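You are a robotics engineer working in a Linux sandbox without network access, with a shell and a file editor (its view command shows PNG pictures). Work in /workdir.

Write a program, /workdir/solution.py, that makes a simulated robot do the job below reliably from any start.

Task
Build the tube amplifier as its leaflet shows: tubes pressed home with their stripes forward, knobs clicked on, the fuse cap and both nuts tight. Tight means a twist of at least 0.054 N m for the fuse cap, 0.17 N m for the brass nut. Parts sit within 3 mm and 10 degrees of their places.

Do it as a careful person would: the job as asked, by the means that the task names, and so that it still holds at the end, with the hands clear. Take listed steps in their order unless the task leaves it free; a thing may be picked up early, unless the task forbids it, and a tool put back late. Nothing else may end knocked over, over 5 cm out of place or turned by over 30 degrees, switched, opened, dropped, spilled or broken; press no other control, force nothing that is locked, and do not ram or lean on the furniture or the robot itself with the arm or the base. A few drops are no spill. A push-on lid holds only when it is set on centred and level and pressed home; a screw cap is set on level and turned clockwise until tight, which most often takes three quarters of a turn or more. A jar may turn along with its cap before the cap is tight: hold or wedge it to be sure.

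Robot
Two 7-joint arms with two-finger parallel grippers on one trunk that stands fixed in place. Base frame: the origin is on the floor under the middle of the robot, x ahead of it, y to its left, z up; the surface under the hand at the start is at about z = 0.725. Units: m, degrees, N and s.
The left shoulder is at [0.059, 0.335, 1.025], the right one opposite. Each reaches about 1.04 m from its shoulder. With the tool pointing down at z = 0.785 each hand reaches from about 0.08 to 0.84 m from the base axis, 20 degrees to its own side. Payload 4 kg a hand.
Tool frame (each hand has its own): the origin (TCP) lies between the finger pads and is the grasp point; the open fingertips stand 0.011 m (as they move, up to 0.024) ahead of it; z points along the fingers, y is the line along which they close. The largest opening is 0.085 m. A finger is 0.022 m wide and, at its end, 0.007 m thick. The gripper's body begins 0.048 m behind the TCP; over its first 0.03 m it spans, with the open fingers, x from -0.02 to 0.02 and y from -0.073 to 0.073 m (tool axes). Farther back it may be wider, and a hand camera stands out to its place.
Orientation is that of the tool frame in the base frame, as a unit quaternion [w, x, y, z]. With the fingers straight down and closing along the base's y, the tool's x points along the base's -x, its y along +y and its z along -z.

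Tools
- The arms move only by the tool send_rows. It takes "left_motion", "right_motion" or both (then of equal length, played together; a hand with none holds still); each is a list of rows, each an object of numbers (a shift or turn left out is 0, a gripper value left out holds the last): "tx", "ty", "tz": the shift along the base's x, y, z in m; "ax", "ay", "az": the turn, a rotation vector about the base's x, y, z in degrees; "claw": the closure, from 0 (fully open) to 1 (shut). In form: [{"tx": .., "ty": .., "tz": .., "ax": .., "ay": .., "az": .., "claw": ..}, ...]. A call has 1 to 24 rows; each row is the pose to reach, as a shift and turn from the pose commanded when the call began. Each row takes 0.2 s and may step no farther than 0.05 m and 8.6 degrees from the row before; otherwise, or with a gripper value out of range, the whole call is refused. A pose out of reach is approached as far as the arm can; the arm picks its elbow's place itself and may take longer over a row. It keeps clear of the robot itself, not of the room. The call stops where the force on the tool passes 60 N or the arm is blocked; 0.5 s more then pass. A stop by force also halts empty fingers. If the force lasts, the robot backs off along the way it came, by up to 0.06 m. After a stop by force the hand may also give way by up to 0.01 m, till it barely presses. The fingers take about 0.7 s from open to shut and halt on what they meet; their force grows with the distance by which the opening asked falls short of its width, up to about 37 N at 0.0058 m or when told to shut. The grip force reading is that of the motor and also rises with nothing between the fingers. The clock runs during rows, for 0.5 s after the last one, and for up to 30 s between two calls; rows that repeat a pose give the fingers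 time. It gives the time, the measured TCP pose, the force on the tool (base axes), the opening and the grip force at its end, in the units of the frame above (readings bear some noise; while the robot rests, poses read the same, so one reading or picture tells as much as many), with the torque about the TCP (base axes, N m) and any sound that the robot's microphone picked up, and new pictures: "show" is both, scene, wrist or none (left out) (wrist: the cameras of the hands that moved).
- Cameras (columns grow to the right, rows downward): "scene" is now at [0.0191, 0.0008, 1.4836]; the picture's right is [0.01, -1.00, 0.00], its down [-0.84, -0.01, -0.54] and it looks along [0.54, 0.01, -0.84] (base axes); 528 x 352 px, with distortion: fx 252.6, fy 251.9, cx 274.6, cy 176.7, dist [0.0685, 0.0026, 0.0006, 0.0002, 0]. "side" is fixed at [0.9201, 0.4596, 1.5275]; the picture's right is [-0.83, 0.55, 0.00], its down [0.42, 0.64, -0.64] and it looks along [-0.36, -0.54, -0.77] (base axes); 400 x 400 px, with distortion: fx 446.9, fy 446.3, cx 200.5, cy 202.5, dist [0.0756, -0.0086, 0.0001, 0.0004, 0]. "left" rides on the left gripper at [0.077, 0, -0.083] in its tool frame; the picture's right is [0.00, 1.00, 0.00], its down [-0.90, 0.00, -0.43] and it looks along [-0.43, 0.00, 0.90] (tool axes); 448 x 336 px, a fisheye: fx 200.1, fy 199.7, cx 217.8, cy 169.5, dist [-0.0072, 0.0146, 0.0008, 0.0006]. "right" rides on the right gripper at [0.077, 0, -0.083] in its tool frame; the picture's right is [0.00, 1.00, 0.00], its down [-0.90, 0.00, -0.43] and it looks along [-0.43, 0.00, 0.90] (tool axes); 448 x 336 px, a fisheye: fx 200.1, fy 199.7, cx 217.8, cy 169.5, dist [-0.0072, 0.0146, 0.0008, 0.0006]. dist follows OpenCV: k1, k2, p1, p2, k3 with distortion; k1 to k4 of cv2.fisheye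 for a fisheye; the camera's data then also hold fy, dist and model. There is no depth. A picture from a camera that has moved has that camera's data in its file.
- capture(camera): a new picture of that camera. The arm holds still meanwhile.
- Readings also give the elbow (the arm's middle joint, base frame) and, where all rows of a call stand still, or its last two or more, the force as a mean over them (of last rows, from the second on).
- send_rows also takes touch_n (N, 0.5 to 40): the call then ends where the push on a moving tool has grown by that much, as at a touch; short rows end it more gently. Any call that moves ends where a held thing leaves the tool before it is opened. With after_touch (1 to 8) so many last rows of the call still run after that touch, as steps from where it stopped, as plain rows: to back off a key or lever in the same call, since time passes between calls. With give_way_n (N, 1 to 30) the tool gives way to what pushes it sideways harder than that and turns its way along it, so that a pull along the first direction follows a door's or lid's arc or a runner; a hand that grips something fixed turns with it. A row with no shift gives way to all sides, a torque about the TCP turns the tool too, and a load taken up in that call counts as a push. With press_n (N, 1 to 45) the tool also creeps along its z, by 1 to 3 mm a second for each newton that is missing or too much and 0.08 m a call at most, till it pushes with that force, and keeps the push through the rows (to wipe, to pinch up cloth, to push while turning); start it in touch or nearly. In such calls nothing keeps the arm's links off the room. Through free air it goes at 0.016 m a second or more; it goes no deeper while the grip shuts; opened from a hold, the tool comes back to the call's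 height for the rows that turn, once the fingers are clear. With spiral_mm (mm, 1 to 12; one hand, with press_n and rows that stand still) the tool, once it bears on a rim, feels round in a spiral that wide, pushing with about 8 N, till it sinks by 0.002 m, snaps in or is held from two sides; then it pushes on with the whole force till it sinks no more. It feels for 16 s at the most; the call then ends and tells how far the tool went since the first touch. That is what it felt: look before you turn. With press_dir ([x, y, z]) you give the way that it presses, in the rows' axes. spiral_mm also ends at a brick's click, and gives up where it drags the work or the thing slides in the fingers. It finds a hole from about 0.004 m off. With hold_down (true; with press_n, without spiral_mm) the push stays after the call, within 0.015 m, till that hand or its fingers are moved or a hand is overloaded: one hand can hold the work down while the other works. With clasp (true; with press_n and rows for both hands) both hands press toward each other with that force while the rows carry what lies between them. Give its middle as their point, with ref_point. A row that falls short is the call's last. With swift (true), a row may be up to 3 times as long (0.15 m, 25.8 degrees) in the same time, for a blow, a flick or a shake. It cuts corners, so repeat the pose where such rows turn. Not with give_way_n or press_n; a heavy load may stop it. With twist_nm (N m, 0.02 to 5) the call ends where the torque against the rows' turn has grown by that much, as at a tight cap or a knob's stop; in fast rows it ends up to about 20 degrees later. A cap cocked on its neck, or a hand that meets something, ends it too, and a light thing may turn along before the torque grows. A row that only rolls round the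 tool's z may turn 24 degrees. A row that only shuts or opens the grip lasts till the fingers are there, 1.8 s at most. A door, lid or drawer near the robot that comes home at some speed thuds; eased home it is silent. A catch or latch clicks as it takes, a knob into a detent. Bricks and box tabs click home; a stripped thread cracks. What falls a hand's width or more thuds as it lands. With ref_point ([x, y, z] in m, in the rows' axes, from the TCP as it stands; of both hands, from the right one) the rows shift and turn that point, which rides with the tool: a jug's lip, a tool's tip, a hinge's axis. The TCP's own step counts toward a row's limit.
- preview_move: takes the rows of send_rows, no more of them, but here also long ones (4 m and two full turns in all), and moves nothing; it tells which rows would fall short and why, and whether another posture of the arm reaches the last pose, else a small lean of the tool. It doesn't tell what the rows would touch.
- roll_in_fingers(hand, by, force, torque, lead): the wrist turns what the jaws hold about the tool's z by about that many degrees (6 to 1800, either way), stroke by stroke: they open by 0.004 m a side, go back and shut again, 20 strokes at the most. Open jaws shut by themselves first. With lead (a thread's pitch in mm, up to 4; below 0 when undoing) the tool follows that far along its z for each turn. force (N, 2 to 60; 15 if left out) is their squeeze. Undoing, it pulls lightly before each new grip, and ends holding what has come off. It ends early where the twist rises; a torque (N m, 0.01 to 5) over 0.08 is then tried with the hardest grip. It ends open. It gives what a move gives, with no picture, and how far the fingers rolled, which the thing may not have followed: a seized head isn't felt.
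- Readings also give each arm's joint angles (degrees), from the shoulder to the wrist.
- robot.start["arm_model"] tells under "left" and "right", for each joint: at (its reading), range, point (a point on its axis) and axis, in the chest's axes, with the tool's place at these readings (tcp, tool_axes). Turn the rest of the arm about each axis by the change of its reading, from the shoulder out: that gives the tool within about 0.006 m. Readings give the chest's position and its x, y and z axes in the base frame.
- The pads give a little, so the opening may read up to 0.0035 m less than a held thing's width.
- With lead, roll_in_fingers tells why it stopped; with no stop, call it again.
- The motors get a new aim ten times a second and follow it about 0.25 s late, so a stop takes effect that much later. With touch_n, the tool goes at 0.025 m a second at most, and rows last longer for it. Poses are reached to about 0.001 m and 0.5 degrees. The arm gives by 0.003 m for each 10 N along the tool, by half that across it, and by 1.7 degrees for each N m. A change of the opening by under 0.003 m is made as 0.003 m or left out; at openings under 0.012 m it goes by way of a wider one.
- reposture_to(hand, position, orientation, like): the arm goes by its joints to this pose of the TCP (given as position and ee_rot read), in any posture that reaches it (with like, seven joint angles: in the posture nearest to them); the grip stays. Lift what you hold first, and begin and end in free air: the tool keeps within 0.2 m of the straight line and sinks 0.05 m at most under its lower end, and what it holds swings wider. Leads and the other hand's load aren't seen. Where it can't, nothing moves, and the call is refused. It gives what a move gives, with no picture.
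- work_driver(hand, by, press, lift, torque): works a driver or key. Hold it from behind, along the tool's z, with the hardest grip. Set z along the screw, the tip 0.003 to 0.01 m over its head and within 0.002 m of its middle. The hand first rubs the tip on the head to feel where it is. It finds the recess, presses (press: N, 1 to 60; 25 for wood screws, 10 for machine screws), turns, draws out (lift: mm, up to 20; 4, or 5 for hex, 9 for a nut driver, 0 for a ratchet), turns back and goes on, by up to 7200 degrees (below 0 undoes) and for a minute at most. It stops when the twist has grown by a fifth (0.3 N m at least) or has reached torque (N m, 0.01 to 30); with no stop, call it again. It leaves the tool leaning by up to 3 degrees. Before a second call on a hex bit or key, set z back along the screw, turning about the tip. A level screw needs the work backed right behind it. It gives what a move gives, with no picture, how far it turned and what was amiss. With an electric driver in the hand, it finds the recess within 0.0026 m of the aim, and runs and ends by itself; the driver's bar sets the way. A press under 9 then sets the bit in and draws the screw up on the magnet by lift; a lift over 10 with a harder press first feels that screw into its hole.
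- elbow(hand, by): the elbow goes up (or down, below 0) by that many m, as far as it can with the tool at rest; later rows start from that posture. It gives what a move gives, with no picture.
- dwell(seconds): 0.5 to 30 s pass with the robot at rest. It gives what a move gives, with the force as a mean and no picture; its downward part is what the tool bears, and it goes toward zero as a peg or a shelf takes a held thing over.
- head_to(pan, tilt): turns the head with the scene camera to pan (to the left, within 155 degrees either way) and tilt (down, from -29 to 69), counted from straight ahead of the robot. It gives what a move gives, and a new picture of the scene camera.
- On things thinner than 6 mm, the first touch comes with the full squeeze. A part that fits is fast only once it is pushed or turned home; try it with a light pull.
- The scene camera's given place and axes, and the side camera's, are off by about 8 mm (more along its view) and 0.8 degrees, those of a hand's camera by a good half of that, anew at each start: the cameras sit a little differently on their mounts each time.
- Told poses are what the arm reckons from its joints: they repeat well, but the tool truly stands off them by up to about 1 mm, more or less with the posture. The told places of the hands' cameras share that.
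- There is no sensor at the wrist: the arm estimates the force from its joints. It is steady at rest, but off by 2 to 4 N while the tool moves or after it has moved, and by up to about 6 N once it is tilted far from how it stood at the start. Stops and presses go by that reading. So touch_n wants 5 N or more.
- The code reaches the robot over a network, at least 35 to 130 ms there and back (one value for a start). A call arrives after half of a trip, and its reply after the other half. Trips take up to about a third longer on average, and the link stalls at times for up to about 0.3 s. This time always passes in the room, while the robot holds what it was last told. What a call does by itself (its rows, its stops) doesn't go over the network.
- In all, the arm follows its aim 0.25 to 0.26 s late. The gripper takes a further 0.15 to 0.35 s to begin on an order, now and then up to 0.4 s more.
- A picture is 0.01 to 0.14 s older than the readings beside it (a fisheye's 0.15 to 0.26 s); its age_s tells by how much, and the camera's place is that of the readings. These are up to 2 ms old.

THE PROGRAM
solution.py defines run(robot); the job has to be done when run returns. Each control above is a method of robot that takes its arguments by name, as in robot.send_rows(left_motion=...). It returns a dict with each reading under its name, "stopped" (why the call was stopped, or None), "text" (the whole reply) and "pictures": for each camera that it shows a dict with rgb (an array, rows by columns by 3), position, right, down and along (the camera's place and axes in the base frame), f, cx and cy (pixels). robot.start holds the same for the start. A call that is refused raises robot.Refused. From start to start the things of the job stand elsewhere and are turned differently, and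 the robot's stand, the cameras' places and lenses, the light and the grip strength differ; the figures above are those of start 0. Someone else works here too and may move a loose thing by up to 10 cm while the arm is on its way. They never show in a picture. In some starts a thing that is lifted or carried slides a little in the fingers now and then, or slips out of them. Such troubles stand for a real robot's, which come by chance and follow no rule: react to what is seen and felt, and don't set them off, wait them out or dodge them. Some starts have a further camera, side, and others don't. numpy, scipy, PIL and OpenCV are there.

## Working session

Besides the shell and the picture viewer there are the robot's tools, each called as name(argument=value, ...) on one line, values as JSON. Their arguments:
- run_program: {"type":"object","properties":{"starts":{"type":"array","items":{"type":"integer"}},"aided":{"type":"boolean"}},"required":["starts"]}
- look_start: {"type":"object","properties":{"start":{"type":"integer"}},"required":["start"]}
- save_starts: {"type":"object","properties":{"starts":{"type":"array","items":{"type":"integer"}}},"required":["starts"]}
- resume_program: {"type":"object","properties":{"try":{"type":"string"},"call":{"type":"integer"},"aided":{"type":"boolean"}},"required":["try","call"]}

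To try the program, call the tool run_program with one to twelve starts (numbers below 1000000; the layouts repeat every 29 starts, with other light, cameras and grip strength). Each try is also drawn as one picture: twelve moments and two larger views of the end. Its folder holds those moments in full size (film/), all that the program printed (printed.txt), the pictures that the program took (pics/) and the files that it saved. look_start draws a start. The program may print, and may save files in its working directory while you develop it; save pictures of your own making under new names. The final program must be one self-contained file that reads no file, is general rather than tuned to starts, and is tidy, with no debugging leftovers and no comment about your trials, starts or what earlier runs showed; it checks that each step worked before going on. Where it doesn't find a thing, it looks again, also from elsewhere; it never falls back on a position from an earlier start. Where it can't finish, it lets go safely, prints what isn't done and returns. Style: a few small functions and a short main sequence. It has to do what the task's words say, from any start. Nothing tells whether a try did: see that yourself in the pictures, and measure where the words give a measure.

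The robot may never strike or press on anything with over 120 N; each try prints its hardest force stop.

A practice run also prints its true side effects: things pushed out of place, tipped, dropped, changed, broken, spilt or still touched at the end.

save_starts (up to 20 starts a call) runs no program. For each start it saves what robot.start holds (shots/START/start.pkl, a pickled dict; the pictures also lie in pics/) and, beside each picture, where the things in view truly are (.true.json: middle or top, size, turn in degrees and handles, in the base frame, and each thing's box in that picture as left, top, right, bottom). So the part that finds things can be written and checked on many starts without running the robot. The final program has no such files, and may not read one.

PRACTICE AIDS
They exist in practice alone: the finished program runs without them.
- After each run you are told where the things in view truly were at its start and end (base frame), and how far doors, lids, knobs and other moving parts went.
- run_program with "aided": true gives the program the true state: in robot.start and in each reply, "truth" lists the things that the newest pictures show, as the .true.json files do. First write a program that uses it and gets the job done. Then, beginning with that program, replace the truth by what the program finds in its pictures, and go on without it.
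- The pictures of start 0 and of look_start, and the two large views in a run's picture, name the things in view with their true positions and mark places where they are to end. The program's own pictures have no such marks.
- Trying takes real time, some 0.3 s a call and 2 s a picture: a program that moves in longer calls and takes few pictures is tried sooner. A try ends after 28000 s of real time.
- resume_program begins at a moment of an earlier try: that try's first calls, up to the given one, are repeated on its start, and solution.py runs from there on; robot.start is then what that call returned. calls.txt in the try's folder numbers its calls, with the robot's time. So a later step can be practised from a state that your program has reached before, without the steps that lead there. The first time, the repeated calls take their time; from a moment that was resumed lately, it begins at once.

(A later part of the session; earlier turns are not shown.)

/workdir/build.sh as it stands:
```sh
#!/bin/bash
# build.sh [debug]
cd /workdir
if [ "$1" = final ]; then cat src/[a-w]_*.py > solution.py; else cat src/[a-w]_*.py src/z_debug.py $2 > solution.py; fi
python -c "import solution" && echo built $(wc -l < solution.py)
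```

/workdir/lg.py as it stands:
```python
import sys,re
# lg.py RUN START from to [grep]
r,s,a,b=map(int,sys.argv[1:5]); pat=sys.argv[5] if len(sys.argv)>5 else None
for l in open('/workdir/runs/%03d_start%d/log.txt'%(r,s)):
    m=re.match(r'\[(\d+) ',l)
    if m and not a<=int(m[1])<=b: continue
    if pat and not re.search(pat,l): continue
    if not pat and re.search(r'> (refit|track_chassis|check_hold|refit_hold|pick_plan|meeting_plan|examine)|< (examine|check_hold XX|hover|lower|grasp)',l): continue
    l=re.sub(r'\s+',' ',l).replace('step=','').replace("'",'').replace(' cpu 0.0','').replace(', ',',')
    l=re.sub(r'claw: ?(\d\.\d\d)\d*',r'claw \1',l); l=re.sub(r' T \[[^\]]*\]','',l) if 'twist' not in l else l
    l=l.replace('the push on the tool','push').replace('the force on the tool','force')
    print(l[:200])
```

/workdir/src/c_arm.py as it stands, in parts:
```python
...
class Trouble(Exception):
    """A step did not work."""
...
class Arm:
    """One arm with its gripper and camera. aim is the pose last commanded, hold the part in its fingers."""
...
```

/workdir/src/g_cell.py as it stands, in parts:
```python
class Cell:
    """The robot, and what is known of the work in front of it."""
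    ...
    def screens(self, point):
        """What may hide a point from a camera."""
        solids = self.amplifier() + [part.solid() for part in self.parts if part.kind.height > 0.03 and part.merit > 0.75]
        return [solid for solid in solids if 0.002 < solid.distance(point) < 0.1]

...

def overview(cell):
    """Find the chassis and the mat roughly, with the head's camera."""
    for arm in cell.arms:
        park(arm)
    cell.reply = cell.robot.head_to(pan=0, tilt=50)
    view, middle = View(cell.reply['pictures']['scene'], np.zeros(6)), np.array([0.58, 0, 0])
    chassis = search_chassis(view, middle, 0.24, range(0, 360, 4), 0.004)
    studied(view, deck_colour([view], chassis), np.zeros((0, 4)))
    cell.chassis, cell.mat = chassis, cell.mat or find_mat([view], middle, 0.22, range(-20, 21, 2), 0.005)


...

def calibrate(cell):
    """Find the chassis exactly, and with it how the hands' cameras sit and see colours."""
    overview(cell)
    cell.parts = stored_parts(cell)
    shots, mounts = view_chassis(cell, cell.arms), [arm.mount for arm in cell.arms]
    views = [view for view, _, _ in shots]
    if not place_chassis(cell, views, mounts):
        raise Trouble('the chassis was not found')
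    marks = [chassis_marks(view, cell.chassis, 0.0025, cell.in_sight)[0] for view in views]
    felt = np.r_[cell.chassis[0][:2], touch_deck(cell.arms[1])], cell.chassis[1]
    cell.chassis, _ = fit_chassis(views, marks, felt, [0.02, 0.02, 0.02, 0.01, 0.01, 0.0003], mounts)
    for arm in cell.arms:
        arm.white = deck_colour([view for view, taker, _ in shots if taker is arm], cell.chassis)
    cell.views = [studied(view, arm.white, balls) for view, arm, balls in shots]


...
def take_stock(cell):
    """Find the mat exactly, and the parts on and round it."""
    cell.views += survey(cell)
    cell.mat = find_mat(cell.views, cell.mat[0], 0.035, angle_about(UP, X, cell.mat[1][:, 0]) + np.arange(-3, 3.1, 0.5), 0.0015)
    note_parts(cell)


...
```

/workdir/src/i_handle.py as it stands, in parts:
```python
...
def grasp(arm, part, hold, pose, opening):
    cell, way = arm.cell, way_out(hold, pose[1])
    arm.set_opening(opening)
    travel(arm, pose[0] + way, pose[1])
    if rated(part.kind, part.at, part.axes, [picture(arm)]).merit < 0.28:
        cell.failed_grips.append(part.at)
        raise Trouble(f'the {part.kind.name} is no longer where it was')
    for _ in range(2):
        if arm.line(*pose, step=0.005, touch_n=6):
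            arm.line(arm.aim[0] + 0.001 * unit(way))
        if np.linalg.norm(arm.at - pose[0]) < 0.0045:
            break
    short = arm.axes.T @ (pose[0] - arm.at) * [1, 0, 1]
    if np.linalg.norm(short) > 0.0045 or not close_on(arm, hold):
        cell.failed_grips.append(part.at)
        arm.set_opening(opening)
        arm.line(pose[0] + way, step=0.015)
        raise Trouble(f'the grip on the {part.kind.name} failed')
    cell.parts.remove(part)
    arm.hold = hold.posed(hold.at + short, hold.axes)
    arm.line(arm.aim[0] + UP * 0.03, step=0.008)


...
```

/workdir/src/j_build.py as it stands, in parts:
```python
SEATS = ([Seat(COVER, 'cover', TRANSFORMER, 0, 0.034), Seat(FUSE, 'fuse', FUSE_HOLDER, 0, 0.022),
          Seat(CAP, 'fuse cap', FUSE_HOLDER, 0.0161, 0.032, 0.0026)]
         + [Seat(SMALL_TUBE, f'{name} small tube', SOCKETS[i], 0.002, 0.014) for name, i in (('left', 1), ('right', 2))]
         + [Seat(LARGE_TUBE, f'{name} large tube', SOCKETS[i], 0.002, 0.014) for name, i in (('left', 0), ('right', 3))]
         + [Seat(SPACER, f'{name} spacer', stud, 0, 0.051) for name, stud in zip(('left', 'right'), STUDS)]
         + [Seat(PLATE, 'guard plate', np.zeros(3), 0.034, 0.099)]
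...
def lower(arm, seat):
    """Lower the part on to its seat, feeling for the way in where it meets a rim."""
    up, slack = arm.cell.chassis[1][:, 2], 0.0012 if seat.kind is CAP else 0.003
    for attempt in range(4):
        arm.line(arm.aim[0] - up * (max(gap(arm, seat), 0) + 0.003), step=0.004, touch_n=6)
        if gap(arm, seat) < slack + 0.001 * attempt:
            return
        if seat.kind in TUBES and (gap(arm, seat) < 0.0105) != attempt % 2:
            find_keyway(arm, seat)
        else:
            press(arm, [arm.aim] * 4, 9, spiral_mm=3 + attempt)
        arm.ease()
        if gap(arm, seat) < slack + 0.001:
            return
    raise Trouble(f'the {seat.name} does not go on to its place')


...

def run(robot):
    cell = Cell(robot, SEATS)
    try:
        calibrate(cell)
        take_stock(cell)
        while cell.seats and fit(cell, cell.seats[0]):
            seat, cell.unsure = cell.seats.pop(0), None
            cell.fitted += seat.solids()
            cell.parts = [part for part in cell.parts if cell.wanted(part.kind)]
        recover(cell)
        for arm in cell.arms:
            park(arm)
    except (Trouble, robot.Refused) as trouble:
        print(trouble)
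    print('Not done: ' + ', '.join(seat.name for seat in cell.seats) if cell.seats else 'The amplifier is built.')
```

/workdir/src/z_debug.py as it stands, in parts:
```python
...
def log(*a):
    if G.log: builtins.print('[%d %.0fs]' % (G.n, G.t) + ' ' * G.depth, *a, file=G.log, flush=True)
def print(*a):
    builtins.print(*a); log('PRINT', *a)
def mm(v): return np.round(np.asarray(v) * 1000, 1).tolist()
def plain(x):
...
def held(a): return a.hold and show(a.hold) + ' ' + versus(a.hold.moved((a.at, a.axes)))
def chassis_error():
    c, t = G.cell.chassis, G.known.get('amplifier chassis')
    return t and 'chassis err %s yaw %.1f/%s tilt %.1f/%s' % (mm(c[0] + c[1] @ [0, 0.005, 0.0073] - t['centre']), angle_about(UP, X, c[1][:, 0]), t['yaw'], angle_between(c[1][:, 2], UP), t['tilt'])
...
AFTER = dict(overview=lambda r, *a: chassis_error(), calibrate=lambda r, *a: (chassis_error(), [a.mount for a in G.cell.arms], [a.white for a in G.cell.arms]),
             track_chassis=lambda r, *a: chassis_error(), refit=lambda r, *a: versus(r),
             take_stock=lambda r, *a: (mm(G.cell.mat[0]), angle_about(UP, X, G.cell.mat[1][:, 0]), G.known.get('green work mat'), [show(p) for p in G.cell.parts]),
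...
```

```bash
cd /workdir && python - <<'EOF'
def sub(f,a,b,n=1):
    s=open(f).read(); assert s.count(a)>=1,(f,a); open(f,'w').write(s.replace(a,b) if n==0 else s.replace(a,b,n))
sub('src/z_debug.py',"track_chassis=lambda r, *a: chassis_error(),","track_chassis=lambda r, c, v: (chassis_error(), [held(a) for a in c.arms if a.hold]),")
sub('src/z_debug.py',"    builtins.print(*a); log('PRINT', *a)","    log('PRINT', *a)\n    if ':' not in str(a[0]) or 'Not done' in str(a[0]): builtins.print(*a)")
sub('src/j_build.py','''def run(robot):
    cell = Cell(robot, SEATS)
    try:
        calibrate(cell)
        take_stock(cell)
''','''def get_ready(cell):
    """Find the chassis, the mat and the parts, with a second and a third look where the first fails."""
    for attempt in range(3):
        try:
            calibrate(cell, attempt)
            return take_stock(cell)
        except Trouble as trouble:
            print(f'looking round: {trouble}')
    raise Trouble('the work was not found')


def run(robot):
    cell = Cell(robot, SEATS)
    try:
        get_ready(cell)
''')
sub('src/g_cell.py','''def calibrate(cell):
    """Find the chassis exactly, and with it how the hands' cameras sit and see colours."""
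    overview(cell)
''','''def calibrate(cell, attempt):
    """Find the chassis exactly, and with it how the hands' cameras sit and see colours."""
    for arm in cell.arms:
        arm.mount[:] = 0
    overview(cell, pan=(0, 15, -15)[attempt])
''')
sub('src/g_cell.py','def overview(cell):','def overview(cell, pan=0):')
sub('src/g_cell.py','head_to(pan=0, tilt=50)','head_to(pan=pan, tilt=50)')
EOF
./build.sh debug
```

```text
built 2043
```

run_program(starts=[29,31,32,34,36,38,40,41,45,47,49,55], aided=true)

```text
start 29: the program ran to its end; ended at 3161 s after 1265 calls; force stops 0; side effects: none; picture: runs/024_start29/film.png
truly, at the start (base frame, m): amplifier chassis middle [0.614, -0.002, 0.778], turned -90.0 degrees; transformer cover middle [0.55, 0.204, 0.755], turned 84.0 degrees; fuse middle [0.762, -0.243, 0.751], turned -90.0 degrees; guard plate middle [0.754, -0.003, 0.749], turned -90.0 degrees; spacer middle [0.565, -0.244, 0.752], turned 119.0 degrees; spacer middle [0.52, -0.214, 0.752], turned -91.0 degrees; large tube middle [0.766, 0.24, 0.787], turned -90.0 degrees; large tube middle [0.765, 0.176, 0.787], turned -90.0 degrees; small tube middle [0.623, 0.24, 0.752], turned 172.0 degrees; small tube middle [0.62, 0.178, 0.752], turned 177.0 degrees; brass nut middle [0.721, -0.22, 0.741], turned -43.0 degrees; brass nut middle [0.804, -0.261, 0.737], turned 131.0 degrees; amplifier knob middle [0.595, -0.186, 0.743], turned -125.0 degrees; amplifier knob middle [0.508, -0.089, 0.739], turned 14.0 degrees; amplifier knob middle [0.71, -0.264, 0.743], turned -21.0 degrees; fuse cap middle [0.613, -0.254, 0.745], turned 76.0 degrees
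truly, at the end (base frame, m): amplifier chassis middle [0.613, -0.002, 0.778], turned -91.0 degrees; transformer cover middle [0.663, 0.028, 0.791], turned 89.0 degrees; fuse middle [0.662, -0.078, 0.787], turned -175.0 degrees; guard plate middle [0.608, -0.001, 0.807], turned -91.0 degrees; spacer middle [0.61, 0.115, 0.788], turned 101.0 degrees; spacer middle [0.607, -0.118, 0.788], turned -161.0 degrees; large tube middle [0.607, -0.066, 0.821], turned -91.0 degrees; large tube middle [0.609, 0.062, 0.821], turned -95.0 degrees; small tube middle [0.608, 0.02, 0.811], turned -93.0 degrees; small tube middle [0.535, -0.257, 0.751], turned -143.0 degrees; brass nut middle [0.61, 0.115, 0.816], turned 90.0 degrees; brass nut middle [0.607, -0.119, 0.816], turned -80.0 degrees; amplifier knob middle [0.561, -0.001, 0.782], turned -20.0 degrees; amplifier knob middle [0.562, 0.059, 0.782], turned -135.0 degrees; amplifier knob middle [0.56, -0.061, 0.782], turned 14.0 degrees; fuse cap middle [0.662, -0.077, 0.797], turned -129.0 degrees
The amplifier is built.
t 3161 calls 1265 real 5745 cpu 432

start 31: the program ran to its end; ended at 5120 s after 2048 calls; force stops 0; side effects: none; picture: runs/024_start31/film.png
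truly, at the start (base frame, m): amplifier chassis middle [0.486, 0.026, 0.776], turned 17.0 degrees; transformer cover middle [0.522, 0.217, 0.755], turned -91.0 degrees; fuse middle [0.713, -0.238, 0.751], turned -90.0 degrees; guard plate middle [0.703, 0.002, 0.749], turned -90.0 degrees; spacer middle [0.688, -0.181, 0.752], turned -84.0 degrees; spacer middle [0.586, -0.231, 0.752], turned 110.0 degrees; large tube middle [0.713, 0.245, 0.787], turned -90.0 degrees; large tube middle [0.569, 0.182, 0.774], turned -77.0 degrees; small tube middle [0.424, 0.222, 0.74], turned 163.0 degrees; small tube middle [0.585, 0.255, 0.75], turned -17.0 degrees; brass nut middle [0.579, -0.144, 0.741], turned -18.0 degrees; brass nut middle [0.613, -0.185, 0.741], turned 168.0 degrees; amplifier knob middle [0.564, -0.289, 0.737], turned 135.0 degrees; amplifier knob middle [0.529, -0.252, 0.743], turned 141.0 degrees; amplifier knob middle [0.45, -0.233, 0.737], turned -86.0 degrees; fuse cap middle [0.637, -0.137, 0.745], turned -104.0 degrees
truly, at the end (base frame, m): amplifier chassis middle [0.476, 0.022, 0.775], turned 17.0 degrees; transformer cover middle [0.434, 0.061, 0.787], turned -163.0 degrees; fuse middle [0.533, 0.092, 0.786], turned -163.0 degrees; guard plate middle [0.477, 0.017, 0.805], turned -163.0 degrees; spacer middle [0.366, -0.017, 0.782], turned -133.0 degrees; spacer middle [0.589, 0.051, 0.789], turned 30.0 degrees; large tube middle [0.538, 0.036, 0.82], turned 25.0 degrees; large tube middle [0.415, -0.001, 0.816], turned 14.0 degrees; small tube middle [0.59, 0.15, 0.75], turned -96.0 degrees; small tube middle [0.456, 0.011, 0.807], turned 16.0 degrees; brass nut middle [0.579, -0.144, 0.741], turned -18.0 degrees; brass nut middle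 [0.613, -0.185, 0.741], turned 168.0 degrees; amplifier knob middle [0.564, -0.289, 0.737], turned 135.0 degrees; amplifier knob middle [0.529, -0.252, 0.743], turned 141.0 degrees; amplifier knob middle [0.45, -0.233, 0.737], turned -86.0 degrees; fuse cap middle [0.533, 0.092, 0.796], turned -125.0 degrees
Not done: guard plate, left nut, right nut, left knob, middle knob, right knob
t 5120 calls 2048 real 8163 cpu 1310

start 32: the program ran to its end; ended at 3258 s after 1274 calls; force stops 0; side effects: none; picture: runs/024_start32/film.png
truly, at the start (base frame, m): amplifier chassis middle [0.46, -0.057, 0.774], turned -172.0 degrees; transformer cover middle [0.456, 0.172, 0.75], turned 54.0 degrees; guard plate middle [0.711, -0.083, 0.749], turned -89.0 degrees; spacer middle [0.644, -0.138, 0.752], turned -100.0 degrees; spacer middle [0.494, -0.274, 0.752], turned -155.0 degrees; large tube middle [0.718, 0.16, 0.787], turned -89.0 degrees; large tube middle [0.719, 0.096, 0.787], turned -89.0 degrees; small tube middle [0.557, 0.168, 0.75], turned 94.0 degrees; small tube middle [0.59, 0.103, 0.75], turned 165.0 degrees; brass nut middle [0.736, -0.243, 0.741], turned 98.0 degrees; brass nut middle [0.604, -0.286, 0.741], turned 13.0 degrees; amplifier knob middle [0.653, -0.215, 0.743], turned -178.0 degrees; amplifier knob middle [0.588, -0.198, 0.743], turned 66.0 degrees; amplifier knob middle [0.659, -0.28, 0.743], turned 133.0 degrees; fuse cap middle [0.495, -0.222, 0.745], turned 86.0 degrees; folded orange t-shirt middle [0.593, -0.541, 0.756], turned -89.0 degrees
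truly, at the end (base frame, m): amplifier chassis middle [0.452, -0.06, 0.774], turned -168.0 degrees; transformer cover middle [0.49, -0.103, 0.789], turned 12.0 degrees; guard plate middle [0.449, -0.055, 0.803], turned -168.0 degrees; spacer middle [0.565, -0.031, 0.789], turned -16.0 degrees; spacer middle [0.336, -0.078, 0.778], turned -132.0 degrees; large tube middle [0.386, -0.068, 0.814], turned -168.0 degrees; large tube middle [0.512, -0.042, 0.82], turned -172.0 degrees; small tube middle [0.455, 0.363, 0.741], turned -103.0 degrees; small tube middle [0.471, -0.05, 0.807], turned -169.0 degrees; brass nut middle [0.735, -0.243, 0.741], turned 98.0 degrees; brass nut middle [0.604, -0.287, 0.741], turned 13.0 degrees; amplifier knob middle [0.653, -0.215, 0.743], turned -178.0 degrees; amplifier knob middle [0.588, -0.198, 0.743], turned 66.0 degrees; amplifier knob middle [0.658, -0.28, 0.743], turned 133.0 degrees; fuse cap middle [0.388, -0.124, 0.79], turned -77.0 degrees; orange t-shirt middle [0.629, 0.333, 0.752], its own corners (two of the hem, then the upper outer ends) [[0.613, 0.264, 0.726], [0.518, 0.399, 0.732], [0.655, 0.41, 0.727], [0.642, 0.331, 0.726]], the middle of its top edge [0.656, 0.395, 0.731], 20% lying open
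Not done: guard plate, left nut, right nut, left knob, middle knob, right knob
t 3258 calls 1274 real 6172 cpu 764

start 34: the program ran to its end; ended at 2878 s after 1222 calls; force stops 0; side effects: none; picture: runs/024_start34/film.png
truly, at the start (base frame, m): amplifier chassis middle [0.563, -0.048, 0.778], turned -90.0 degrees; transformer cover middle [0.5, 0.203, 0.755], turned 91.0 degrees; guard plate middle [0.703, -0.048, 0.749], turned -90.0 degrees; spacer middle [0.457, -0.142, 0.742], turned 177.0 degrees; spacer middle [0.672, -0.34, 0.732], turned -179.0 degrees; large tube middle [0.713, 0.195, 0.787], turned -90.0 degrees; large tube middle [0.713, 0.131, 0.787], turned -90.0 degrees; small tube middle [0.643, 0.256, 0.74], turned 73.0 degrees; small tube middle [0.556, 0.123, 0.75], turned 103.0 degrees; brass nut middle [0.667, -0.229, 0.741], turned 48.0 degrees; brass nut middle [0.555, -0.33, 0.731], turned -177.0 degrees; amplifier knob middle [0.608, -0.215, 0.743], turned -28.0 degrees; amplifier knob middle [0.487, -0.364, 0.733], turned 8.0 degrees; amplifier knob middle [0.585, -0.267, 0.743], turned -71.0 degrees; fuse cap middle [0.713, -0.228, 0.745], turned -90.0 degrees; green work mat middle [0.608, -0.048, 0.738], turned -90.0 degrees
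truly, at the end (base frame, m): amplifier chassis middle [0.562, -0.048, 0.778], turned -90.0 degrees; transformer cover middle [0.612, -0.017, 0.791], turned 90.0 degrees; guard plate middle [0.557, -0.048, 0.807], turned -90.0 degrees; spacer middle [0.558, 0.07, 0.788], turned -94.0 degrees; spacer middle [0.557, -0.165, 0.788], turned 130.0 degrees; large tube middle [0.557, -0.112, 0.821], turned -90.0 degrees; large tube middle [0.558, 0.016, 0.821], turned -90.0 degrees; small tube middle [0.558, -0.026, 0.811], turned -93.0 degrees; small tube middle [0.557, -0.07, 0.811], turned -92.0 degrees; brass nut middle [0.558, 0.069, 0.816], turned -90.0 degrees; brass nut middle [0.557, -0.165, 0.816], turned -138.0 degrees; amplifier knob middle [0.51, -0.108, 0.782], turned 67.0 degrees; amplifier knob middle [0.511, 0.012, 0.782], turned 76.0 degrees; amplifier knob middle [0.51, -0.048, 0.782], turned -94.0 degrees; fuse cap middle [0.612, -0.123, 0.797], turned 65.0 degrees; orange t-shirt middle [0.629, 0.383, 0.752], its own corners (two of the hem, then the upper outer ends) [[0.613, 0.314, 0.726], [0.518, 0.449, 0.732], [0.655, 0.46, 0.727], [0.642, 0.381, 0.726]], the middle of its top edge [0.657, 0.446, 0.731], 20% lying open
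The amplifier is built.
t 2878 calls 1222 real 5199 cpu 382

start 36: the program ran to its end; ended at 6197 s after 2350 calls; force stops 0; side effects: none; picture: runs/024_start36/film.png
truly, at the start (base frame, m): amplifier chassis middle [0.45, -0.031, 0.774], turned -159.0 degrees; transformer cover middle [0.555, 0.138, 0.755], turned -10.0 degrees; guard plate middle [0.703, -0.048, 0.749], turned -90.0 degrees; spacer middle [0.756, -0.177, 0.742], turned -87.0 degrees; spacer middle [0.46, -0.296, 0.742], turned -97.0 degrees; large tube middle [0.315, 0.222, 0.744], turned 166.0 degrees; large tube middle [0.674, 0.25, 0.743], turned 105.0 degrees; small tube middle [0.571, 0.273, 0.741], turned -129.0 degrees; small tube middle [0.77, 0.148, 0.76], turned -99.0 degrees; brass nut middle [0.743, -0.325, 0.737], turned 138.0 degrees; brass nut middle [0.676, -0.274, 0.741], turned -5.0 degrees; amplifier knob middle [0.555, -0.228, 0.743], turned -179.0 degrees; amplifier knob middle [0.502, -0.227, 0.743], turned 9.0 degrees; amplifier knob middle [0.665, -0.231, 0.743], turned -141.0 degrees; fuse cap middle [0.573, -0.306, 0.745], turned 71.0 degrees; orange t-shirt middle [0.629, 0.383, 0.752], its own corners (two of the hem, then the upper outer ends) [[0.613, 0.314, 0.726], [0.518, 0.449, 0.732], [0.655, 0.46, 0.727], [0.642, 0.381, 0.726]], the middle of its top edge [0.656, 0.445, 0.731], 20% lying open
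truly, at the end (base frame, m): amplifier chassis middle [0.463, -0.026, 0.775], turned -156.0 degrees; transformer cover middle [0.509, -0.06, 0.79], turned -156.0 degrees; guard plate middle [0.459, -0.021, 0.804], turned -156.0 degrees; spacer middle [0.353, -0.068, 0.779], turned 96.0 degrees; spacer middle [0.567, 0.025, 0.79], turned -51.0 degrees; large tube middle [0.4, -0.047, 0.815], turned -158.0 degrees; large tube middle [0.517, 0.004, 0.821], turned -158.0 degrees; small tube middle [0.479, -0.013, 0.808], turned -156.0 degrees; small tube middle [0.336, 0.035, 0.741], turned -52.0 degrees; brass nut middle [0.742, -0.323, 0.737], turned 149.0 degrees; brass nut middle [0.673, -0.273, 0.741], turned -5.0 degrees; amplifier knob middle [0.554, -0.227, 0.743], turned -179.0 degrees; amplifier knob middle [0.501, -0.226, 0.743], turned 9.0 degrees; amplifier knob middle [0.663, -0.231, 0.743], turned -141.0 degrees; fuse cap middle [0.413, -0.102, 0.791], turned 107.0 degrees; orange t-shirt middle [0.629, 0.383, 0.752], its own corners (two of the hem, then the upper outer ends) [[0.613, 0.314, 0.726], [0.518, 0.449, 0.732], [0.655, 0.46, 0.727], [0.642, 0.381, 0.726]], the middle of its top edge [0.656, 0.445, 0.731], 20% lying open
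Not done: guard plate, left nut, right nut, left knob, middle knob, right knob
t 6197 calls 2350 real 9150 cpu 1439

start 38: the program ran to its end; ended at 3995 s after 1601 calls; force stops 0; side effects: none; picture: runs/024_start38/film.png
truly, at the start (base frame, m): amplifier chassis middle [0.479, -0.062, 0.775], turned -160.0 degrees; transformer cover middle [0.488, 0.115, 0.755], turned -8.0 degrees; fuse middle [0.718, -0.282, 0.751], turned -89.0 degrees; guard plate middle [0.703, -0.042, 0.749], turned -89.0 degrees; spacer middle [0.621, -0.279, 0.752], turned -108.0 degrees; spacer middle [0.514, -0.274, 0.752], turned -7.0 degrees; large tube middle [0.708, 0.201, 0.787], turned -89.0 degrees; large tube middle [0.71, 0.137, 0.787], turned -89.0 degrees; small tube middle [0.624, 0.199, 0.776], turned -89.0 degrees; small tube middle [0.482, 0.307, 0.74], turned -98.0 degrees; brass nut middle [0.572, -0.309, 0.741], turned -10.0 degrees; brass nut middle [0.67, -0.284, 0.741], turned 0.0 degrees; amplifier knob middle [0.489, -0.212, 0.743], turned -106.0 degrees; amplifier knob middle [0.432, -0.312, 0.733], turned 112.0 degrees; amplifier knob middle [0.65, -0.325, 0.739], turned 67.0 degrees; fuse cap middle [0.714, -0.195, 0.745], turned 99.0 degrees
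truly, at the end (base frame, m): amplifier chassis middle [0.478, -0.061, 0.775], turned -161.0 degrees; transformer cover middle [0.523, -0.099, 0.79], turned -161.0 degrees; fuse middle [0.423, -0.134, 0.782], turned -174.0 degrees; guard plate middle [0.476, -0.057, 0.805], turned -161.0 degrees; spacer middle [0.366, -0.096, 0.782], turned 149.0 degrees; spacer middle [0.586, -0.018, 0.789], turned -146.0 degrees; large tube middle [0.535, -0.035, 0.82], turned -159.0 degrees; large tube middle [0.415, -0.078, 0.816], turned -156.0 degrees; small tube middle [0.496, -0.049, 0.809], turned -162.0 degrees; small tube middle [0.456, -0.06, 0.822], turned 163.0 degrees; brass nut middle [0.572, -0.309, 0.741], turned -10.0 degrees; brass nut middle [0.643, -0.211, 0.741], turned -1.0 degrees; amplifier knob middle [0.489, -0.211, 0.743], turned -106.0 degrees; amplifier knob middle [0.432, -0.312, 0.733], turned 112.0 degrees; amplifier knob middle [0.649, -0.324, 0.738], turned 69.0 degrees; fuse cap middle [0.424, -0.134, 0.792], turned -90.0 degrees
Not done: guard plate, left nut, right nut, left knob, middle knob, right knob
t 3995 calls 1601 real 6848 cpu 1018

start 40: the program ran to its end; ended at 9206 s after 3266 calls; force stops 1, the hardest at 76 N; side effects: none; picture: runs/024_start40/film.png
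truly, at the start (base frame, m): amplifier chassis middle [0.519, -0.011, 0.778], turned 94.0 degrees; transformer cover middle [0.492, 0.209, 0.755], turned 114.0 degrees; guard plate middle [0.7, -0.013, 0.749], turned -90.0 degrees; spacer middle [0.558, -0.257, 0.752], turned -150.0 degrees; spacer middle [0.744, -0.187, 0.752], turned 20.0 degrees; large tube middle [0.576, 0.223, 0.754], turned 7.0 degrees; large tube middle [0.709, 0.167, 0.787], turned -90.0 degrees; small tube middle [0.633, 0.067, 0.75], turned -13.0 degrees; small tube middle [0.624, 0.166, 0.776], turned -90.0 degrees; brass nut middle [0.56, -0.333, 0.731], turned -24.0 degrees; brass nut middle [0.65, -0.282, 0.741], turned 161.0 degrees; amplifier knob middle [0.528, -0.188, 0.743], turned -108.0 degrees; amplifier knob middle [0.634, -0.214, 0.743], turned -179.0 degrees; amplifier knob middle [0.597, -0.202, 0.743], turned -88.0 degrees; fuse cap middle [0.63, -0.054, 0.745], turned -121.0 degrees; folded orange t-shirt middle [0.593, -0.491, 0.756], turned -89.0 degrees
truly, at the end (base frame, m): amplifier chassis middle [0.444, 0.238, 0.773], turned 86.0 degrees; transformer cover middle [0.392, 0.211, 0.782], turned 86.0 degrees; guard plate middle [0.699, -0.013, 0.749], turned -90.0 degrees; spacer middle [0.557, -0.258, 0.752], turned -150.0 degrees; spacer middle [0.744, -0.188, 0.752], turned 20.0 degrees; large tube middle [0.574, 0.222, 0.754], turned 8.0 degrees; large tube middle [0.708, 0.166, 0.787], turned -90.0 degrees; small tube middle [0.632, 0.066, 0.75], turned -33.0 degrees; small tube middle [0.623, 0.166, 0.776], turned -90.0 degrees; brass nut middle [0.56, -0.333, 0.731], turned -24.0 degrees; brass nut middle [0.65, -0.282, 0.741], turned 161.0 degrees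; amplifier knob middle [0.528, -0.189, 0.743], turned -108.0 degrees; amplifier knob middle [0.709, -0.177, 0.743], turned -178.0 degrees; amplifier knob middle [0.597, -0.202, 0.743], turned -88.0 degrees; fuse cap middle [0.397, 0.316, 0.788], turned 17.0 degrees; orange t-shirt middle [0.628, 0.384, 0.751], its own corners (two of the hem, then the upper outer ends) [[0.611, 0.313, 0.726], [0.518, 0.458, 0.733], [0.655, 0.459, 0.727], [0.642, 0.381, 0.726]], the middle of its top edge [0.657, 0.445, 0.731], 20% lying open
Not done: fuse cap, left small tube, right small tube, left large tube, right large tube, left spacer, right spacer, guard plate, left nut, right nut, left knob, middle knob, right knob
t 9206 calls 3266 real 12280 cpu 2898

start 41: the program did not end by itself; ended at 568 s after 310 calls; force stops 0; side effects: amp small0 is still touched; picture: runs/024_start41/film.png
truly, at the start (base frame, m): amplifier chassis middle [0.526, -0.007, 0.775], turned 35.0 degrees; transformer cover middle [0.557, 0.22, 0.755], turned -98.0 degrees; guard plate middle [0.756, 0.011, 0.749], turned -89.0 degrees; spacer middle [0.73, -0.287, 0.732], turned -178.0 degrees; spacer middle [0.747, -0.14, 0.752], turned 62.0 degrees; large tube middle [0.836, 0.251, 0.744], turned -33.0 degrees; large tube middle [0.763, 0.19, 0.787], turned -89.0 degrees; small tube middle [0.649, 0.314, 0.741], turned 97.0 degrees; small tube middle [0.71, 0.341, 0.74], turned -10.0 degrees; brass nut middle [0.604, -0.192, 0.741], turned 169.0 degrees; brass nut middle [0.771, -0.186, 0.741], turned 168.0 degrees; amplifier knob middle [0.67, -0.28, 0.733], turned 136.0 degrees; amplifier knob middle [0.539, -0.181, 0.743], turned 72.0 degrees; amplifier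 knob middle [0.713, -0.182, 0.743], turned 13.0 degrees; fuse cap middle [0.597, -0.228, 0.745], turned -92.0 degrees; folded orange t-shirt middle [0.643, -0.441, 0.756], turned -89.0 degrees
truly, at the end (base frame, m): amplifier chassis middle [0.526, -0.007, 0.775], turned 35.0 degrees; transformer cover middle [0.473, 0.016, 0.786], turned -145.0 degrees; guard plate middle [0.756, 0.011, 0.749], turned -89.0 degrees; spacer middle [0.73, -0.287, 0.732], turned -178.0 degrees; spacer middle [0.747, -0.14, 0.752], turned 62.0 degrees; large tube middle [0.836, 0.251, 0.744], turned -33.0 degrees; large tube middle [0.763, 0.19, 0.787], turned -89.0 degrees; small tube middle [0.391, -0.002, 0.833], turned 93.0 degrees; small tube middle [0.71, 0.341, 0.74], turned -10.0 degrees; brass nut middle [0.604, -0.192, 0.741], turned 169.0 degrees; brass nut middle [0.706, -0.227, 0.741], turned 166.0 degrees; amplifier knob middle [0.67, -0.28, 0.733], turned 136.0 degrees; amplifier knob middle [0.539, -0.181, 0.743], turned 72.0 degrees; amplifier knob middle [0.712, -0.182, 0.743], turned 13.0 degrees; fuse cap middle [0.558, 0.076, 0.796], turned -16.0 degrees; green work mat middle [0.661, 0.009, 0.738], turned -89.0 degrees

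start 45: the program ran to its end; ended at 3822 s after 1549 calls; force stops 0; side effects: none; picture: runs/024_start45/film.png
truly, at the start (base frame, m): amplifier chassis middle [0.613, 0.002, 0.778], turned -90.0 degrees; transformer cover middle [0.479, 0.189, 0.746], turned -91.0 degrees; guard plate middle [0.753, 0.002, 0.749], turned -90.0 degrees; spacer middle [0.697, -0.169, 0.752], turned 138.0 degrees; spacer middle [0.681, -0.222, 0.752], turned 20.0 degrees; large tube middle [0.737, 0.332, 0.743], turned 83.0 degrees; large tube middle [0.651, 0.308, 0.743], turned 45.0 degrees; small tube middle [0.498, 0.262, 0.745], turned -143.0 degrees; small tube middle [0.566, 0.259, 0.75], turned 110.0 degrees; brass nut middle [0.723, -0.225, 0.741], turned -84.0 degrees; brass nut middle [0.636, -0.2, 0.741], turned 22.0 degrees; amplifier knob middle [0.548, -0.283, 0.733], turned 138.0 degrees; amplifier knob middle [0.54, -0.195, 0.743], turned -165.0 degrees; amplifier knob middle [0.583, -0.174, 0.743], turned 165.0 degrees; fuse cap middle [0.742, -0.164, 0.745], turned 145.0 degrees; folded orange t-shirt middle [0.643, -0.441, 0.756], turned -89.0 degrees
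truly, at the end (base frame, m): amplifier chassis middle [0.614, 0.002, 0.778], turned -90.0 degrees; transformer cover middle [0.664, 0.033, 0.791], turned 90.0 degrees; guard plate middle [0.609, 0.003, 0.807], turned -90.0 degrees; spacer middle [0.609, 0.12, 0.788], turned 136.0 degrees; spacer middle [0.609, -0.115, 0.788], turned -32.0 degrees; large tube middle [0.609, -0.062, 0.821], turned -92.0 degrees; large tube middle [0.609, 0.066, 0.821], turned -89.0 degrees; small tube middle [0.609, -0.02, 0.811], turned -90.0 degrees; small tube middle [0.609, 0.024, 0.811], turned -89.0 degrees; brass nut middle [0.609, 0.119, 0.816], turned -24.0 degrees; brass nut middle [0.609, -0.115, 0.816], turned -104.0 degrees; amplifier knob middle [0.562, -0.058, 0.782], turned -132.0 degrees; amplifier knob middle [0.562, 0.002, 0.782], turned 63.0 degrees; amplifier knob middle [0.562, 0.062, 0.782], turned -130.0 degrees; fuse cap middle [0.664, -0.073, 0.797], turned 119.0 degrees; folded orange t-shirt middle [0.643, -0.441, 0.756], turned -89.0 degrees
The amplifier is built.
t 3822 calls 1549 real 6739 cpu 646

start 47: the simulator could not run this start; take another

start 49: the program ran to its end; ended at 1953 s after 817 calls; force stops 0; side effects: amp guard is still touched; picture: runs/024_start49/film.png
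truly, at the start (base frame, m): amplifier chassis middle [0.505, -0.008, 0.774], turned -25.0 degrees; transformer cover middle [0.54, 0.199, 0.755], turned -86.0 degrees; guard plate middle [0.753, 0.002, 0.749], turned -90.0 degrees; spacer middle [0.675, -0.238, 0.752], turned -140.0 degrees; spacer middle [0.75, -0.158, 0.752], turned -145.0 degrees; large tube middle [0.847, 0.253, 0.743], turned -43.0 degrees; large tube middle [0.628, 0.207, 0.753], turned -145.0 degrees; small tube middle [0.719, 0.325, 0.74], turned 79.0 degrees; small tube middle [0.62, 0.304, 0.74], turned 84.0 degrees; brass nut middle [0.759, -0.203, 0.741], turned -145.0 degrees; brass nut middle [0.615, -0.236, 0.741], turned -53.0 degrees; amplifier knob middle [0.503, -0.236, 0.733], turned 2.0 degrees; amplifier knob middle [0.693, -0.091, 0.743], turned -54.0 degrees; amplifier knob middle [0.545, -0.281, 0.737], turned 130.0 degrees; fuse cap middle [0.722, -0.282, 0.735], turned -169.0 degrees; folded orange t-shirt middle [0.643, -0.441, 0.756], turned -89.0 degrees
truly, at the end (base frame, m): amplifier chassis middle [0.505, -0.008, 0.774], turned -25.0 degrees; transformer cover middle [0.499, 0.049, 0.787], turned 155.0 degrees; guard plate middle [0.442, -0.348, 0.934], turned 30.0 degrees; spacer middle [0.397, 0.038, 0.779], turned 156.0 degrees; spacer middle [0.608, -0.062, 0.79], turned -49.0 degrees; large tube middle [0.443, 0.015, 0.814], turned -24.0 degrees; large tube middle [0.559, -0.04, 0.82], turned -25.0 degrees; small tube middle [0.521, -0.022, 0.808], turned -25.0 degrees; small tube middle [0.482, -0.003, 0.806], turned -26.0 degrees; brass nut middle [0.759, -0.203, 0.741], turned -145.0 degrees; brass nut middle [0.615, -0.236, 0.741], turned -53.0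 degrees; amplifier knob middle [0.503, -0.236, 0.733], turned 2.0 degrees; amplifier knob middle [0.693, -0.091, 0.743], turned -54.0 degrees; amplifier knob middle [0.545, -0.281, 0.737], turned 130.0 degrees; fuse cap middle [0.593, 0.005, 0.798], turned -51.0 degrees; green work mat middle [0.658, 0.002, 0.738], turned -90.0 degrees
no place to lay the guard plate down
Not done: guard plate, left nut, right nut, left knob, middle knob, right knob
t 1953 calls 817 real 4151 cpu 342

start 55: the program ran to its end; ended at 2615 s after 1093 calls; force stops 0; side effects: none; picture: runs/024_start55/film.png
truly, at the start (base frame, m): amplifier chassis middle [0.56, 0.075, 0.778], turned -93.0 degrees; transformer cover middle [0.565, 0.253, 0.755], turned -176.0 degrees; fuse middle [0.696, -0.174, 0.751], turned -93.0 degrees; guard plate middle [0.7, 0.066, 0.749], turned -93.0 degrees; spacer middle [0.593, -0.106, 0.752], turned 92.0 degrees; spacer middle [0.571, -0.146, 0.752], turned 55.0 degrees; large tube middle [0.724, 0.308, 0.787], turned -93.0 degrees; large tube middle [0.72, 0.245, 0.787], turned -93.0 degrees; small tube middle [0.516, 0.33, 0.75], turned -18.0 degrees; small tube middle [0.635, 0.25, 0.776], turned -93.0 degrees; brass nut middle [0.601, -0.188, 0.741], turned -103.0 degrees; brass nut middle [0.685, -0.139, 0.741], turned -84.0 degrees; amplifier knob middle [0.48, -0.115, 0.743], turned -134.0 degrees; amplifier knob middle [0.527, -0.214, 0.737], turned 5.0 degrees; amplifier knob middle [0.461, -0.202, 0.738], turned 171.0 degrees; fuse cap middle [0.752, -0.206, 0.735], turned 69.0 degrees
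truly, at the end (base frame, m): amplifier chassis middle [0.56, 0.076, 0.778], turned -94.0 degrees; transformer cover middle [0.611, 0.103, 0.791], turned 86.0 degrees; fuse middle [0.606, -0.003, 0.787], turned -142.0 degrees; guard plate middle [0.555, 0.076, 0.807], turned 86.0 degrees; spacer middle [0.563, 0.193, 0.788], turned -133.0 degrees; spacer middle [0.548, -0.041, 0.788], turned -37.0 degrees; large tube middle [0.551, 0.012, 0.821], turned -93.0 degrees; large tube middle [0.559, 0.14, 0.821], turned -93.0 degrees; small tube middle [0.557, 0.098, 0.811], turned -95.0 degrees; small tube middle [0.565, -0.13, 0.751], turned -153.0 degrees; brass nut middle [0.548, -0.041, 0.816], turned 152.0 degrees; brass nut middle [0.563, 0.193, 0.816], turned 37.0 degrees; amplifier knob middle [0.512, 0.139, 0.782], turned -109.0 degrees; amplifier knob middle [0.505, 0.019, 0.782], turned -28.0 degrees; amplifier knob middle [0.508, 0.079, 0.782], turned 62.0 degrees; fuse cap middle [0.606, -0.002, 0.797], turned -109.0 degrees
The amplifier is built.
t 2615 calls 1093 real 4949 cpu 393
```

```bash
cd /workdir; for s in 29 31 32 34 36 38 40 41 45 49 55; do echo "== $s: $(grep -E 'PRINT|< fit' runs/024_start$s/log.txt | sed -E 's/^\[([0-9]+) [0-9]+s\] +/\1 /; s/< fit True.*/ok/; s/< fit False.*/FAIL/; s/PRINT [a-z ]+: //; s/(the |small |large |guard |left |right |fuse )//g; s/slipped out of fingers/SLIP/; s/does not go on to its place/NOGO/; s/is no longer where it was/MOVED/' | cut -c1-34 | tr '\n' '|' | cut -c1-1000)"; done; tail -5 runs/024_start41/log.txt | cut -c1-200; cat runs/024_start41/printed.txt
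```

```text
== 29: 122 ok|154 ok|236 ok|308 ok|387 ok|445 ok|497 ok|531 ok|564 ok|577 no way to grip plate|593 no way to grip plate|651 hand did not get to [ 0.607 -0|688 plate is not home|723 ok|870 ok|891 nut SLIP|970 nut SLIP|1134 ok|1191 ok|1233 ok|1262 ok|1265 PRINT The amplifier is built.|
== 31: 122 ok|154 ok|250 ok|339 ok|406 ok|471 ok|532 ok|567 spacer is not home|601 ok|634 ok|676 plate is not home|804 no plate was found|921 no plate was found|1039 no plate was found|1179 no plate was found|1304 no plate was found|1422 no plate was found|1566 no plate was found|1693 no plate was found|1821 no plate was found|1935 no plate was found|2046 no plate was found|2046 FAIL|2048 PRINT Not done: plate, nut, n|
== 32: 128 ok|159 ok|243 ok|310 ok|379 ok|436 ok|495 ok|527 ok|558 ok|587 hand did not get to [ 0.355 -0|603 plate MOVED|633 hand did not get to [ 0.353 -0|662 hand did not get to [ 0.35  -0|691 hand did not get to [ 0.35  -0|721 hand did not get to [ 0.349 -0|757 plate is not home|779 plate SLIP|913 no plate was found|1032 no plate was found|1152 no plate was found|1272 no plate was found|1272 FAIL|1274 PRINT Not done: plate, nut, n|
== 34: 123 ok|155 ok|244 ok|329 ok|409 ok|463 ok|516 ok|552 ok|623 ok|652 hand did not get to [ 0.558 -0|680 hand did not get to [ 0.558 -0|709 hand did not get to [ 0.558 -0|738 hand did not get to [ 0.557 -0|771 ok|925 ok|1079 ok|1160 ok|1189 ok|1218 ok|1222 PRINT The amplifier is built.|
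== 36: 131 cover NOGO|169 ok|201 ok|286 ok|400 ok|419 hands cannot meet with tube|420 hands cannot meet with tube|421 hands cannot meet with tube|493 ok|524 hand did not get to [0.24  0.0|538 hand did not get to [0.24  0.0|551 hand did not get to [0.24  0.0|629 ok|696 ok|719 grip on spacer failed|741 grip on spacer failed|759 spacer MOVED|792 ok|809 spacer MOVED|856 spacer NOGO|896 ok|932 plate is not home|1063 no plate was found|1185 no plate was found|1306 no plate was found|1432 no plate was found|1560 no plate was found|1690 no plate was found|1811 no plate was found|1935 no plate was found|2098 no plate was found|2222 no plate was found|2348 no plate was found|2348 FAIL|2350 PRINT Not done: plate, nut, n|
== 38: 124 ok|155 ok|236 ok|294 ok|363 ok|421 ok|477 ok|515 ok|545 ok|572 hand did not get to [ 0.381 -0|592 grip on plate failed|613 grip on plate failed|671 grip on plate failed|727 grip on plate failed|830 grip on plate failed|974 grip on plate failed|1118 grip on plate failed|1233 no plate was found|1360 no plate was found|1481 no plate was found|1599 no plate was found|1599 FAIL|1601 PRINT Not done: plate, nut, n|
== 40: 124 ok|157 ok|292 cap did not get tight|329 cap is not home|360 cap SLIP|706 no cap was found|1024 no cap was found|1268 grip on cap failed|1613 no cap was found|1900 no cap was found|2251 no cap was found|2610 no cap was found|2958 no cap was found|3264 no cap was found|3264 FAIL|3266 PRINT Not done: cap, tube, tu|
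== 41: 126 ok|159 ok|240 ok|
== 45: 155 ok|187 ok|456 ok|526 ok|595 ok|677 ok|698 tube SLIP|728 hands cannot meet with tube|729 hands cannot meet with tube|854 ok|888 ok|921 ok|933 no way to grip plate|945 no way to grip plate|957 no way to grip plate|969 no way to grip plate|981 no way to grip plate|1036 no way to grip plate|1152 ok|1303 ok|1459 ok|1488 ok|1519 ok|1547 ok|1549 PRINT The amplifier is built.|
== 49: 124 ok|158 ok|268 ok|338 ok|471 ok|537 ok|657 ok|690 ok|721 ok|815 plate could not be brought ove|816 no place to lay plate down|817 no place to lay plate down|817 no place to lay plate down|817 no place to lay plate down|817 no place to lay plate down|817 no place to lay plate down|817 no place to lay plate down|817 no place to lay plate down|817 no place to lay plate down|817 no place to lay plate down|817 no place to lay plate down|817 FAIL|817 PRINT no place to lay plate do|817 PRINT Not done: plate, nut, nu|
== 55: 115 ok|148 ok|281 ok|357 ok|411 ok|464 ok|519 ok|554 ok|585 ok|620 hand did not get to [ 0.549 -0|654 ok|797 ok|945 ok|975 ok|1031 ok|1089 ok|1093 PRINT The amplifier is built.|
[284 534s]   < refit_hold <hold small tube base lean 85 at [17.6, 0.0, 13.2]> cpu 0.3 err [-1.4, -1.1, 1.1] tilt 50/55 yaw 50/-122.0
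[286 539s]      . l {'touch_n': 8} [394.9, 23.1, 851.4] F [4.7, -0.5, 0.7] T [0.36, 0.55, -0.71] w 0.0531  
[289 544s]  < hand_over left cpu 0.5 
[289 544s]  > read_stripe left
[310 568s]   > refit_hold left (v292 v295 v298 v301 v304 v307 v310) 0.003 6
```

```bash
cd /workdir && free -m; nproc; cat /sys/fs/cgroup/memory.max /sys/fs/cgroup/memory.peak /sys/fs/cgroup/memory.events /sys/fs/cgroup/cpu.max 2>/dev/null; head -3 /sys/fs/cgroup/cpu.stat; df -h /workdir | tail -1; ls -la --time-style=full-iso runs/024_start41 runs/024_start47 | cut -c25-; tail -3 runs/024_start41/calls.txt
```

```text
               total        used        free      shared  buff/cache   available
Mem:            3984         363        3642          13         205        3621
Swap:              0           0           0
2
/dev/vda        252G  3.8G   78G   5% /


t    4096 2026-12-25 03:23:26.183049445 +0000 .
t    4096 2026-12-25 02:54:38.103049445 +0000 ..
t    6286 1970-01-01 00:00:00.000000000 +0000 calls.txt
t 1557887 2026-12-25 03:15:04.375049445 +0000 events.pkl
t    4096 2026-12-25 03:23:25.687049445 +0000 film
t 1539791 1970-01-01 00:00:00.000000000 +0000 film.png
t   13990 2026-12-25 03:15:04.555049445 +0000 log.txt
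t    4096 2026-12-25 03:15:04.359567037 +0000 pics
t       0 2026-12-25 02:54:00.311921764 +0000 printed.txt
t  104751 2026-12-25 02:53:59.624348502 +0000 solution.py



t    4096 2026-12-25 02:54:04.911049445 +0000 .
t    4096 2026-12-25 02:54:38.103049445 +0000 ..
t   36864 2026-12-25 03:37:49.558643488 +0000 .link
t 3018619 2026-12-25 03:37:49.762643488 +0000 events.pkl
t   23991 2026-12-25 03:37:49.762643488 +0000 log.txt
t   12288 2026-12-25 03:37:49.558643488 +0000 pics
t       0 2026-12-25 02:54:01.409677124 +0000 printed.txt
t  104751 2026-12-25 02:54:00.894726572 +0000 solution.py
308 567.0 s send_rows
309 568.1 s dwell
310 568.1 s capturehead: cannot open '/sys/fs/cgroup/cpu.stat' for reading: No such file or directory
```

```bash
cd /workdir && python lg.py 24 29 308 390 | grep -vE "go_look|survey" | cut -c1-190
```

```text
[308 615s] < insert cpu 1.0 err [0.2,0.4,-27.2] tilt 0/1 yaw -90/-93.0 
[308 615s] < fit True cpu 42.7 
[308 615s] > fit right small tube 
[321 645s] < refit <small tube [618.5,176.3,753.2] tilt 92 m 1.06> cpu 3.3 err [-1.5,0.3,1.2] tilt 92/95 yaw -92/-121.0 
[321 645s] < pick_plan (left <hold small tube glass lean -90 at [11.5,0.0,15.8]> ([0.607,0.181,0.768] z[0.02,-0.26,-0.97]) 0.049 False) cpu 5.9 
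[321 645s] > grasp left <small tube [618.5,176.3,753.2] tilt 92 m 1.06> <hold small tube glass lean -90 at [11.5,0.0,15.8]> ([0.607,0.181,0.768] z[0.02,-0.26,-0.97]) 0.049 
[326 686s] . l {touch_n: 6} [606.4,181.0,767.6] F [-1.4,-1.4,1.4] w 0.0493 
[328 689s] < meeting_plan (<hold small tube base lean 100 at [17.2,0.0,17.6]> <small tube [390.0,0.0,830.0] tilt 75 m 0.00>) cpu 1.1 
[332 704s] > hand_over left <hold small tube base lean 100 at [17.2,0.0,17.6]> 
[336 708s] < refit_hold <hold small tube glass lean -94 at [13.2,0.0,17.6]> cpu 0.4 err [0.5,0.6,-0.5] tilt 78/77 yaw 137/170.0 
[338 716s] . r {touch_n: 8} [397.6,-25.0,832.3] F [-2.2,-0.6,3.0] w 0.0558 
[341 721s] < hand_over right cpu 0.8 
[341 721s] < meeting_plan (<hold small tube top lean 0 at [0.0,0.0,32.3]> <small tube [450.0,0.0,830.0] tilt 55 m 0.00>) cpu 0.7 
[345 738s] > hand_over right <hold small tube top lean 0 at [0.0,0.0,32.3]> 
[349 741s] < refit_hold <hold small tube base lean 103 at [16.2,0.0,19.5]> cpu 0.3 err [-0.0,0.4,-1.7] tilt 57/54 yaw 80/165.0 
[351 748s] . l {touch_n: 8} [452.0,27.4,845.0] F [1.1,-1.2,3.3] w 0.0524 
[354 753s] < hand_over left cpu 0.6 
[354 753s] > read_stripe left 
[375 785s] < refit_hold <hold small tube top lean -3 at [-2.2,0.0,31.9]> cpu 0.9 err [-0.4,-0.0,-0.3] tilt 60/60 yaw -89/-10.0 
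[375 785s] < read_stripe cpu 2.6 <hold small tube top lean -3 at [-2.2,0.0,31.9]> err [-0.4,-0.0,-0.3] tilt 60/60 yaw -10/-10.0 
[375 785s] > insert left right small tube 
[375 785s] > hover left right small tube 
[380 800s] < track_chassis True cpu 0.3 (chassis err [-0.2,0.4,-0.4] yaw -90.4/-90.0 tilt 0.1/0,[<hold small tube top lean -3 at [-2.2,0.0,31.9]> err [-1.6,-0.8,0.2] tilt 0/3 yaw -91/-91.0])
[381 806s] > lower left right small tube 
[382 808s] . l {touch_n: 6} (foot,[22.9,0.3,15.0]) F [1.0,-2.6,1.0] w 0.0286 row 5 (left hand): force changed by as much as was asked; the commanded po 
[383 813s] . l {press_n: 9,spiral_mm: 3} (foot,[22.2,-3.2,3.7]) F [0.2,-2.1,1.2] w 0.0286 row 4 (left hand): it sank and bears again,or is held from two sides; the commanded pose 
[383 813s] > press_home left 1 
[384 815s] . l {press_n: 18} (foot,[22.5,-1.3,2.2]) F [-4.1,1.7,18.1] w 0.0286 snap 
[385 816s] < press_home True 
[387 820s] < insert cpu 0.9 err [-0.4,-1.6,-27.2] tilt 0/3 yaw -90/-91.0 
[387 820s] < fit True cpu 19.5 
[387 820s] > fit left large tube 
```

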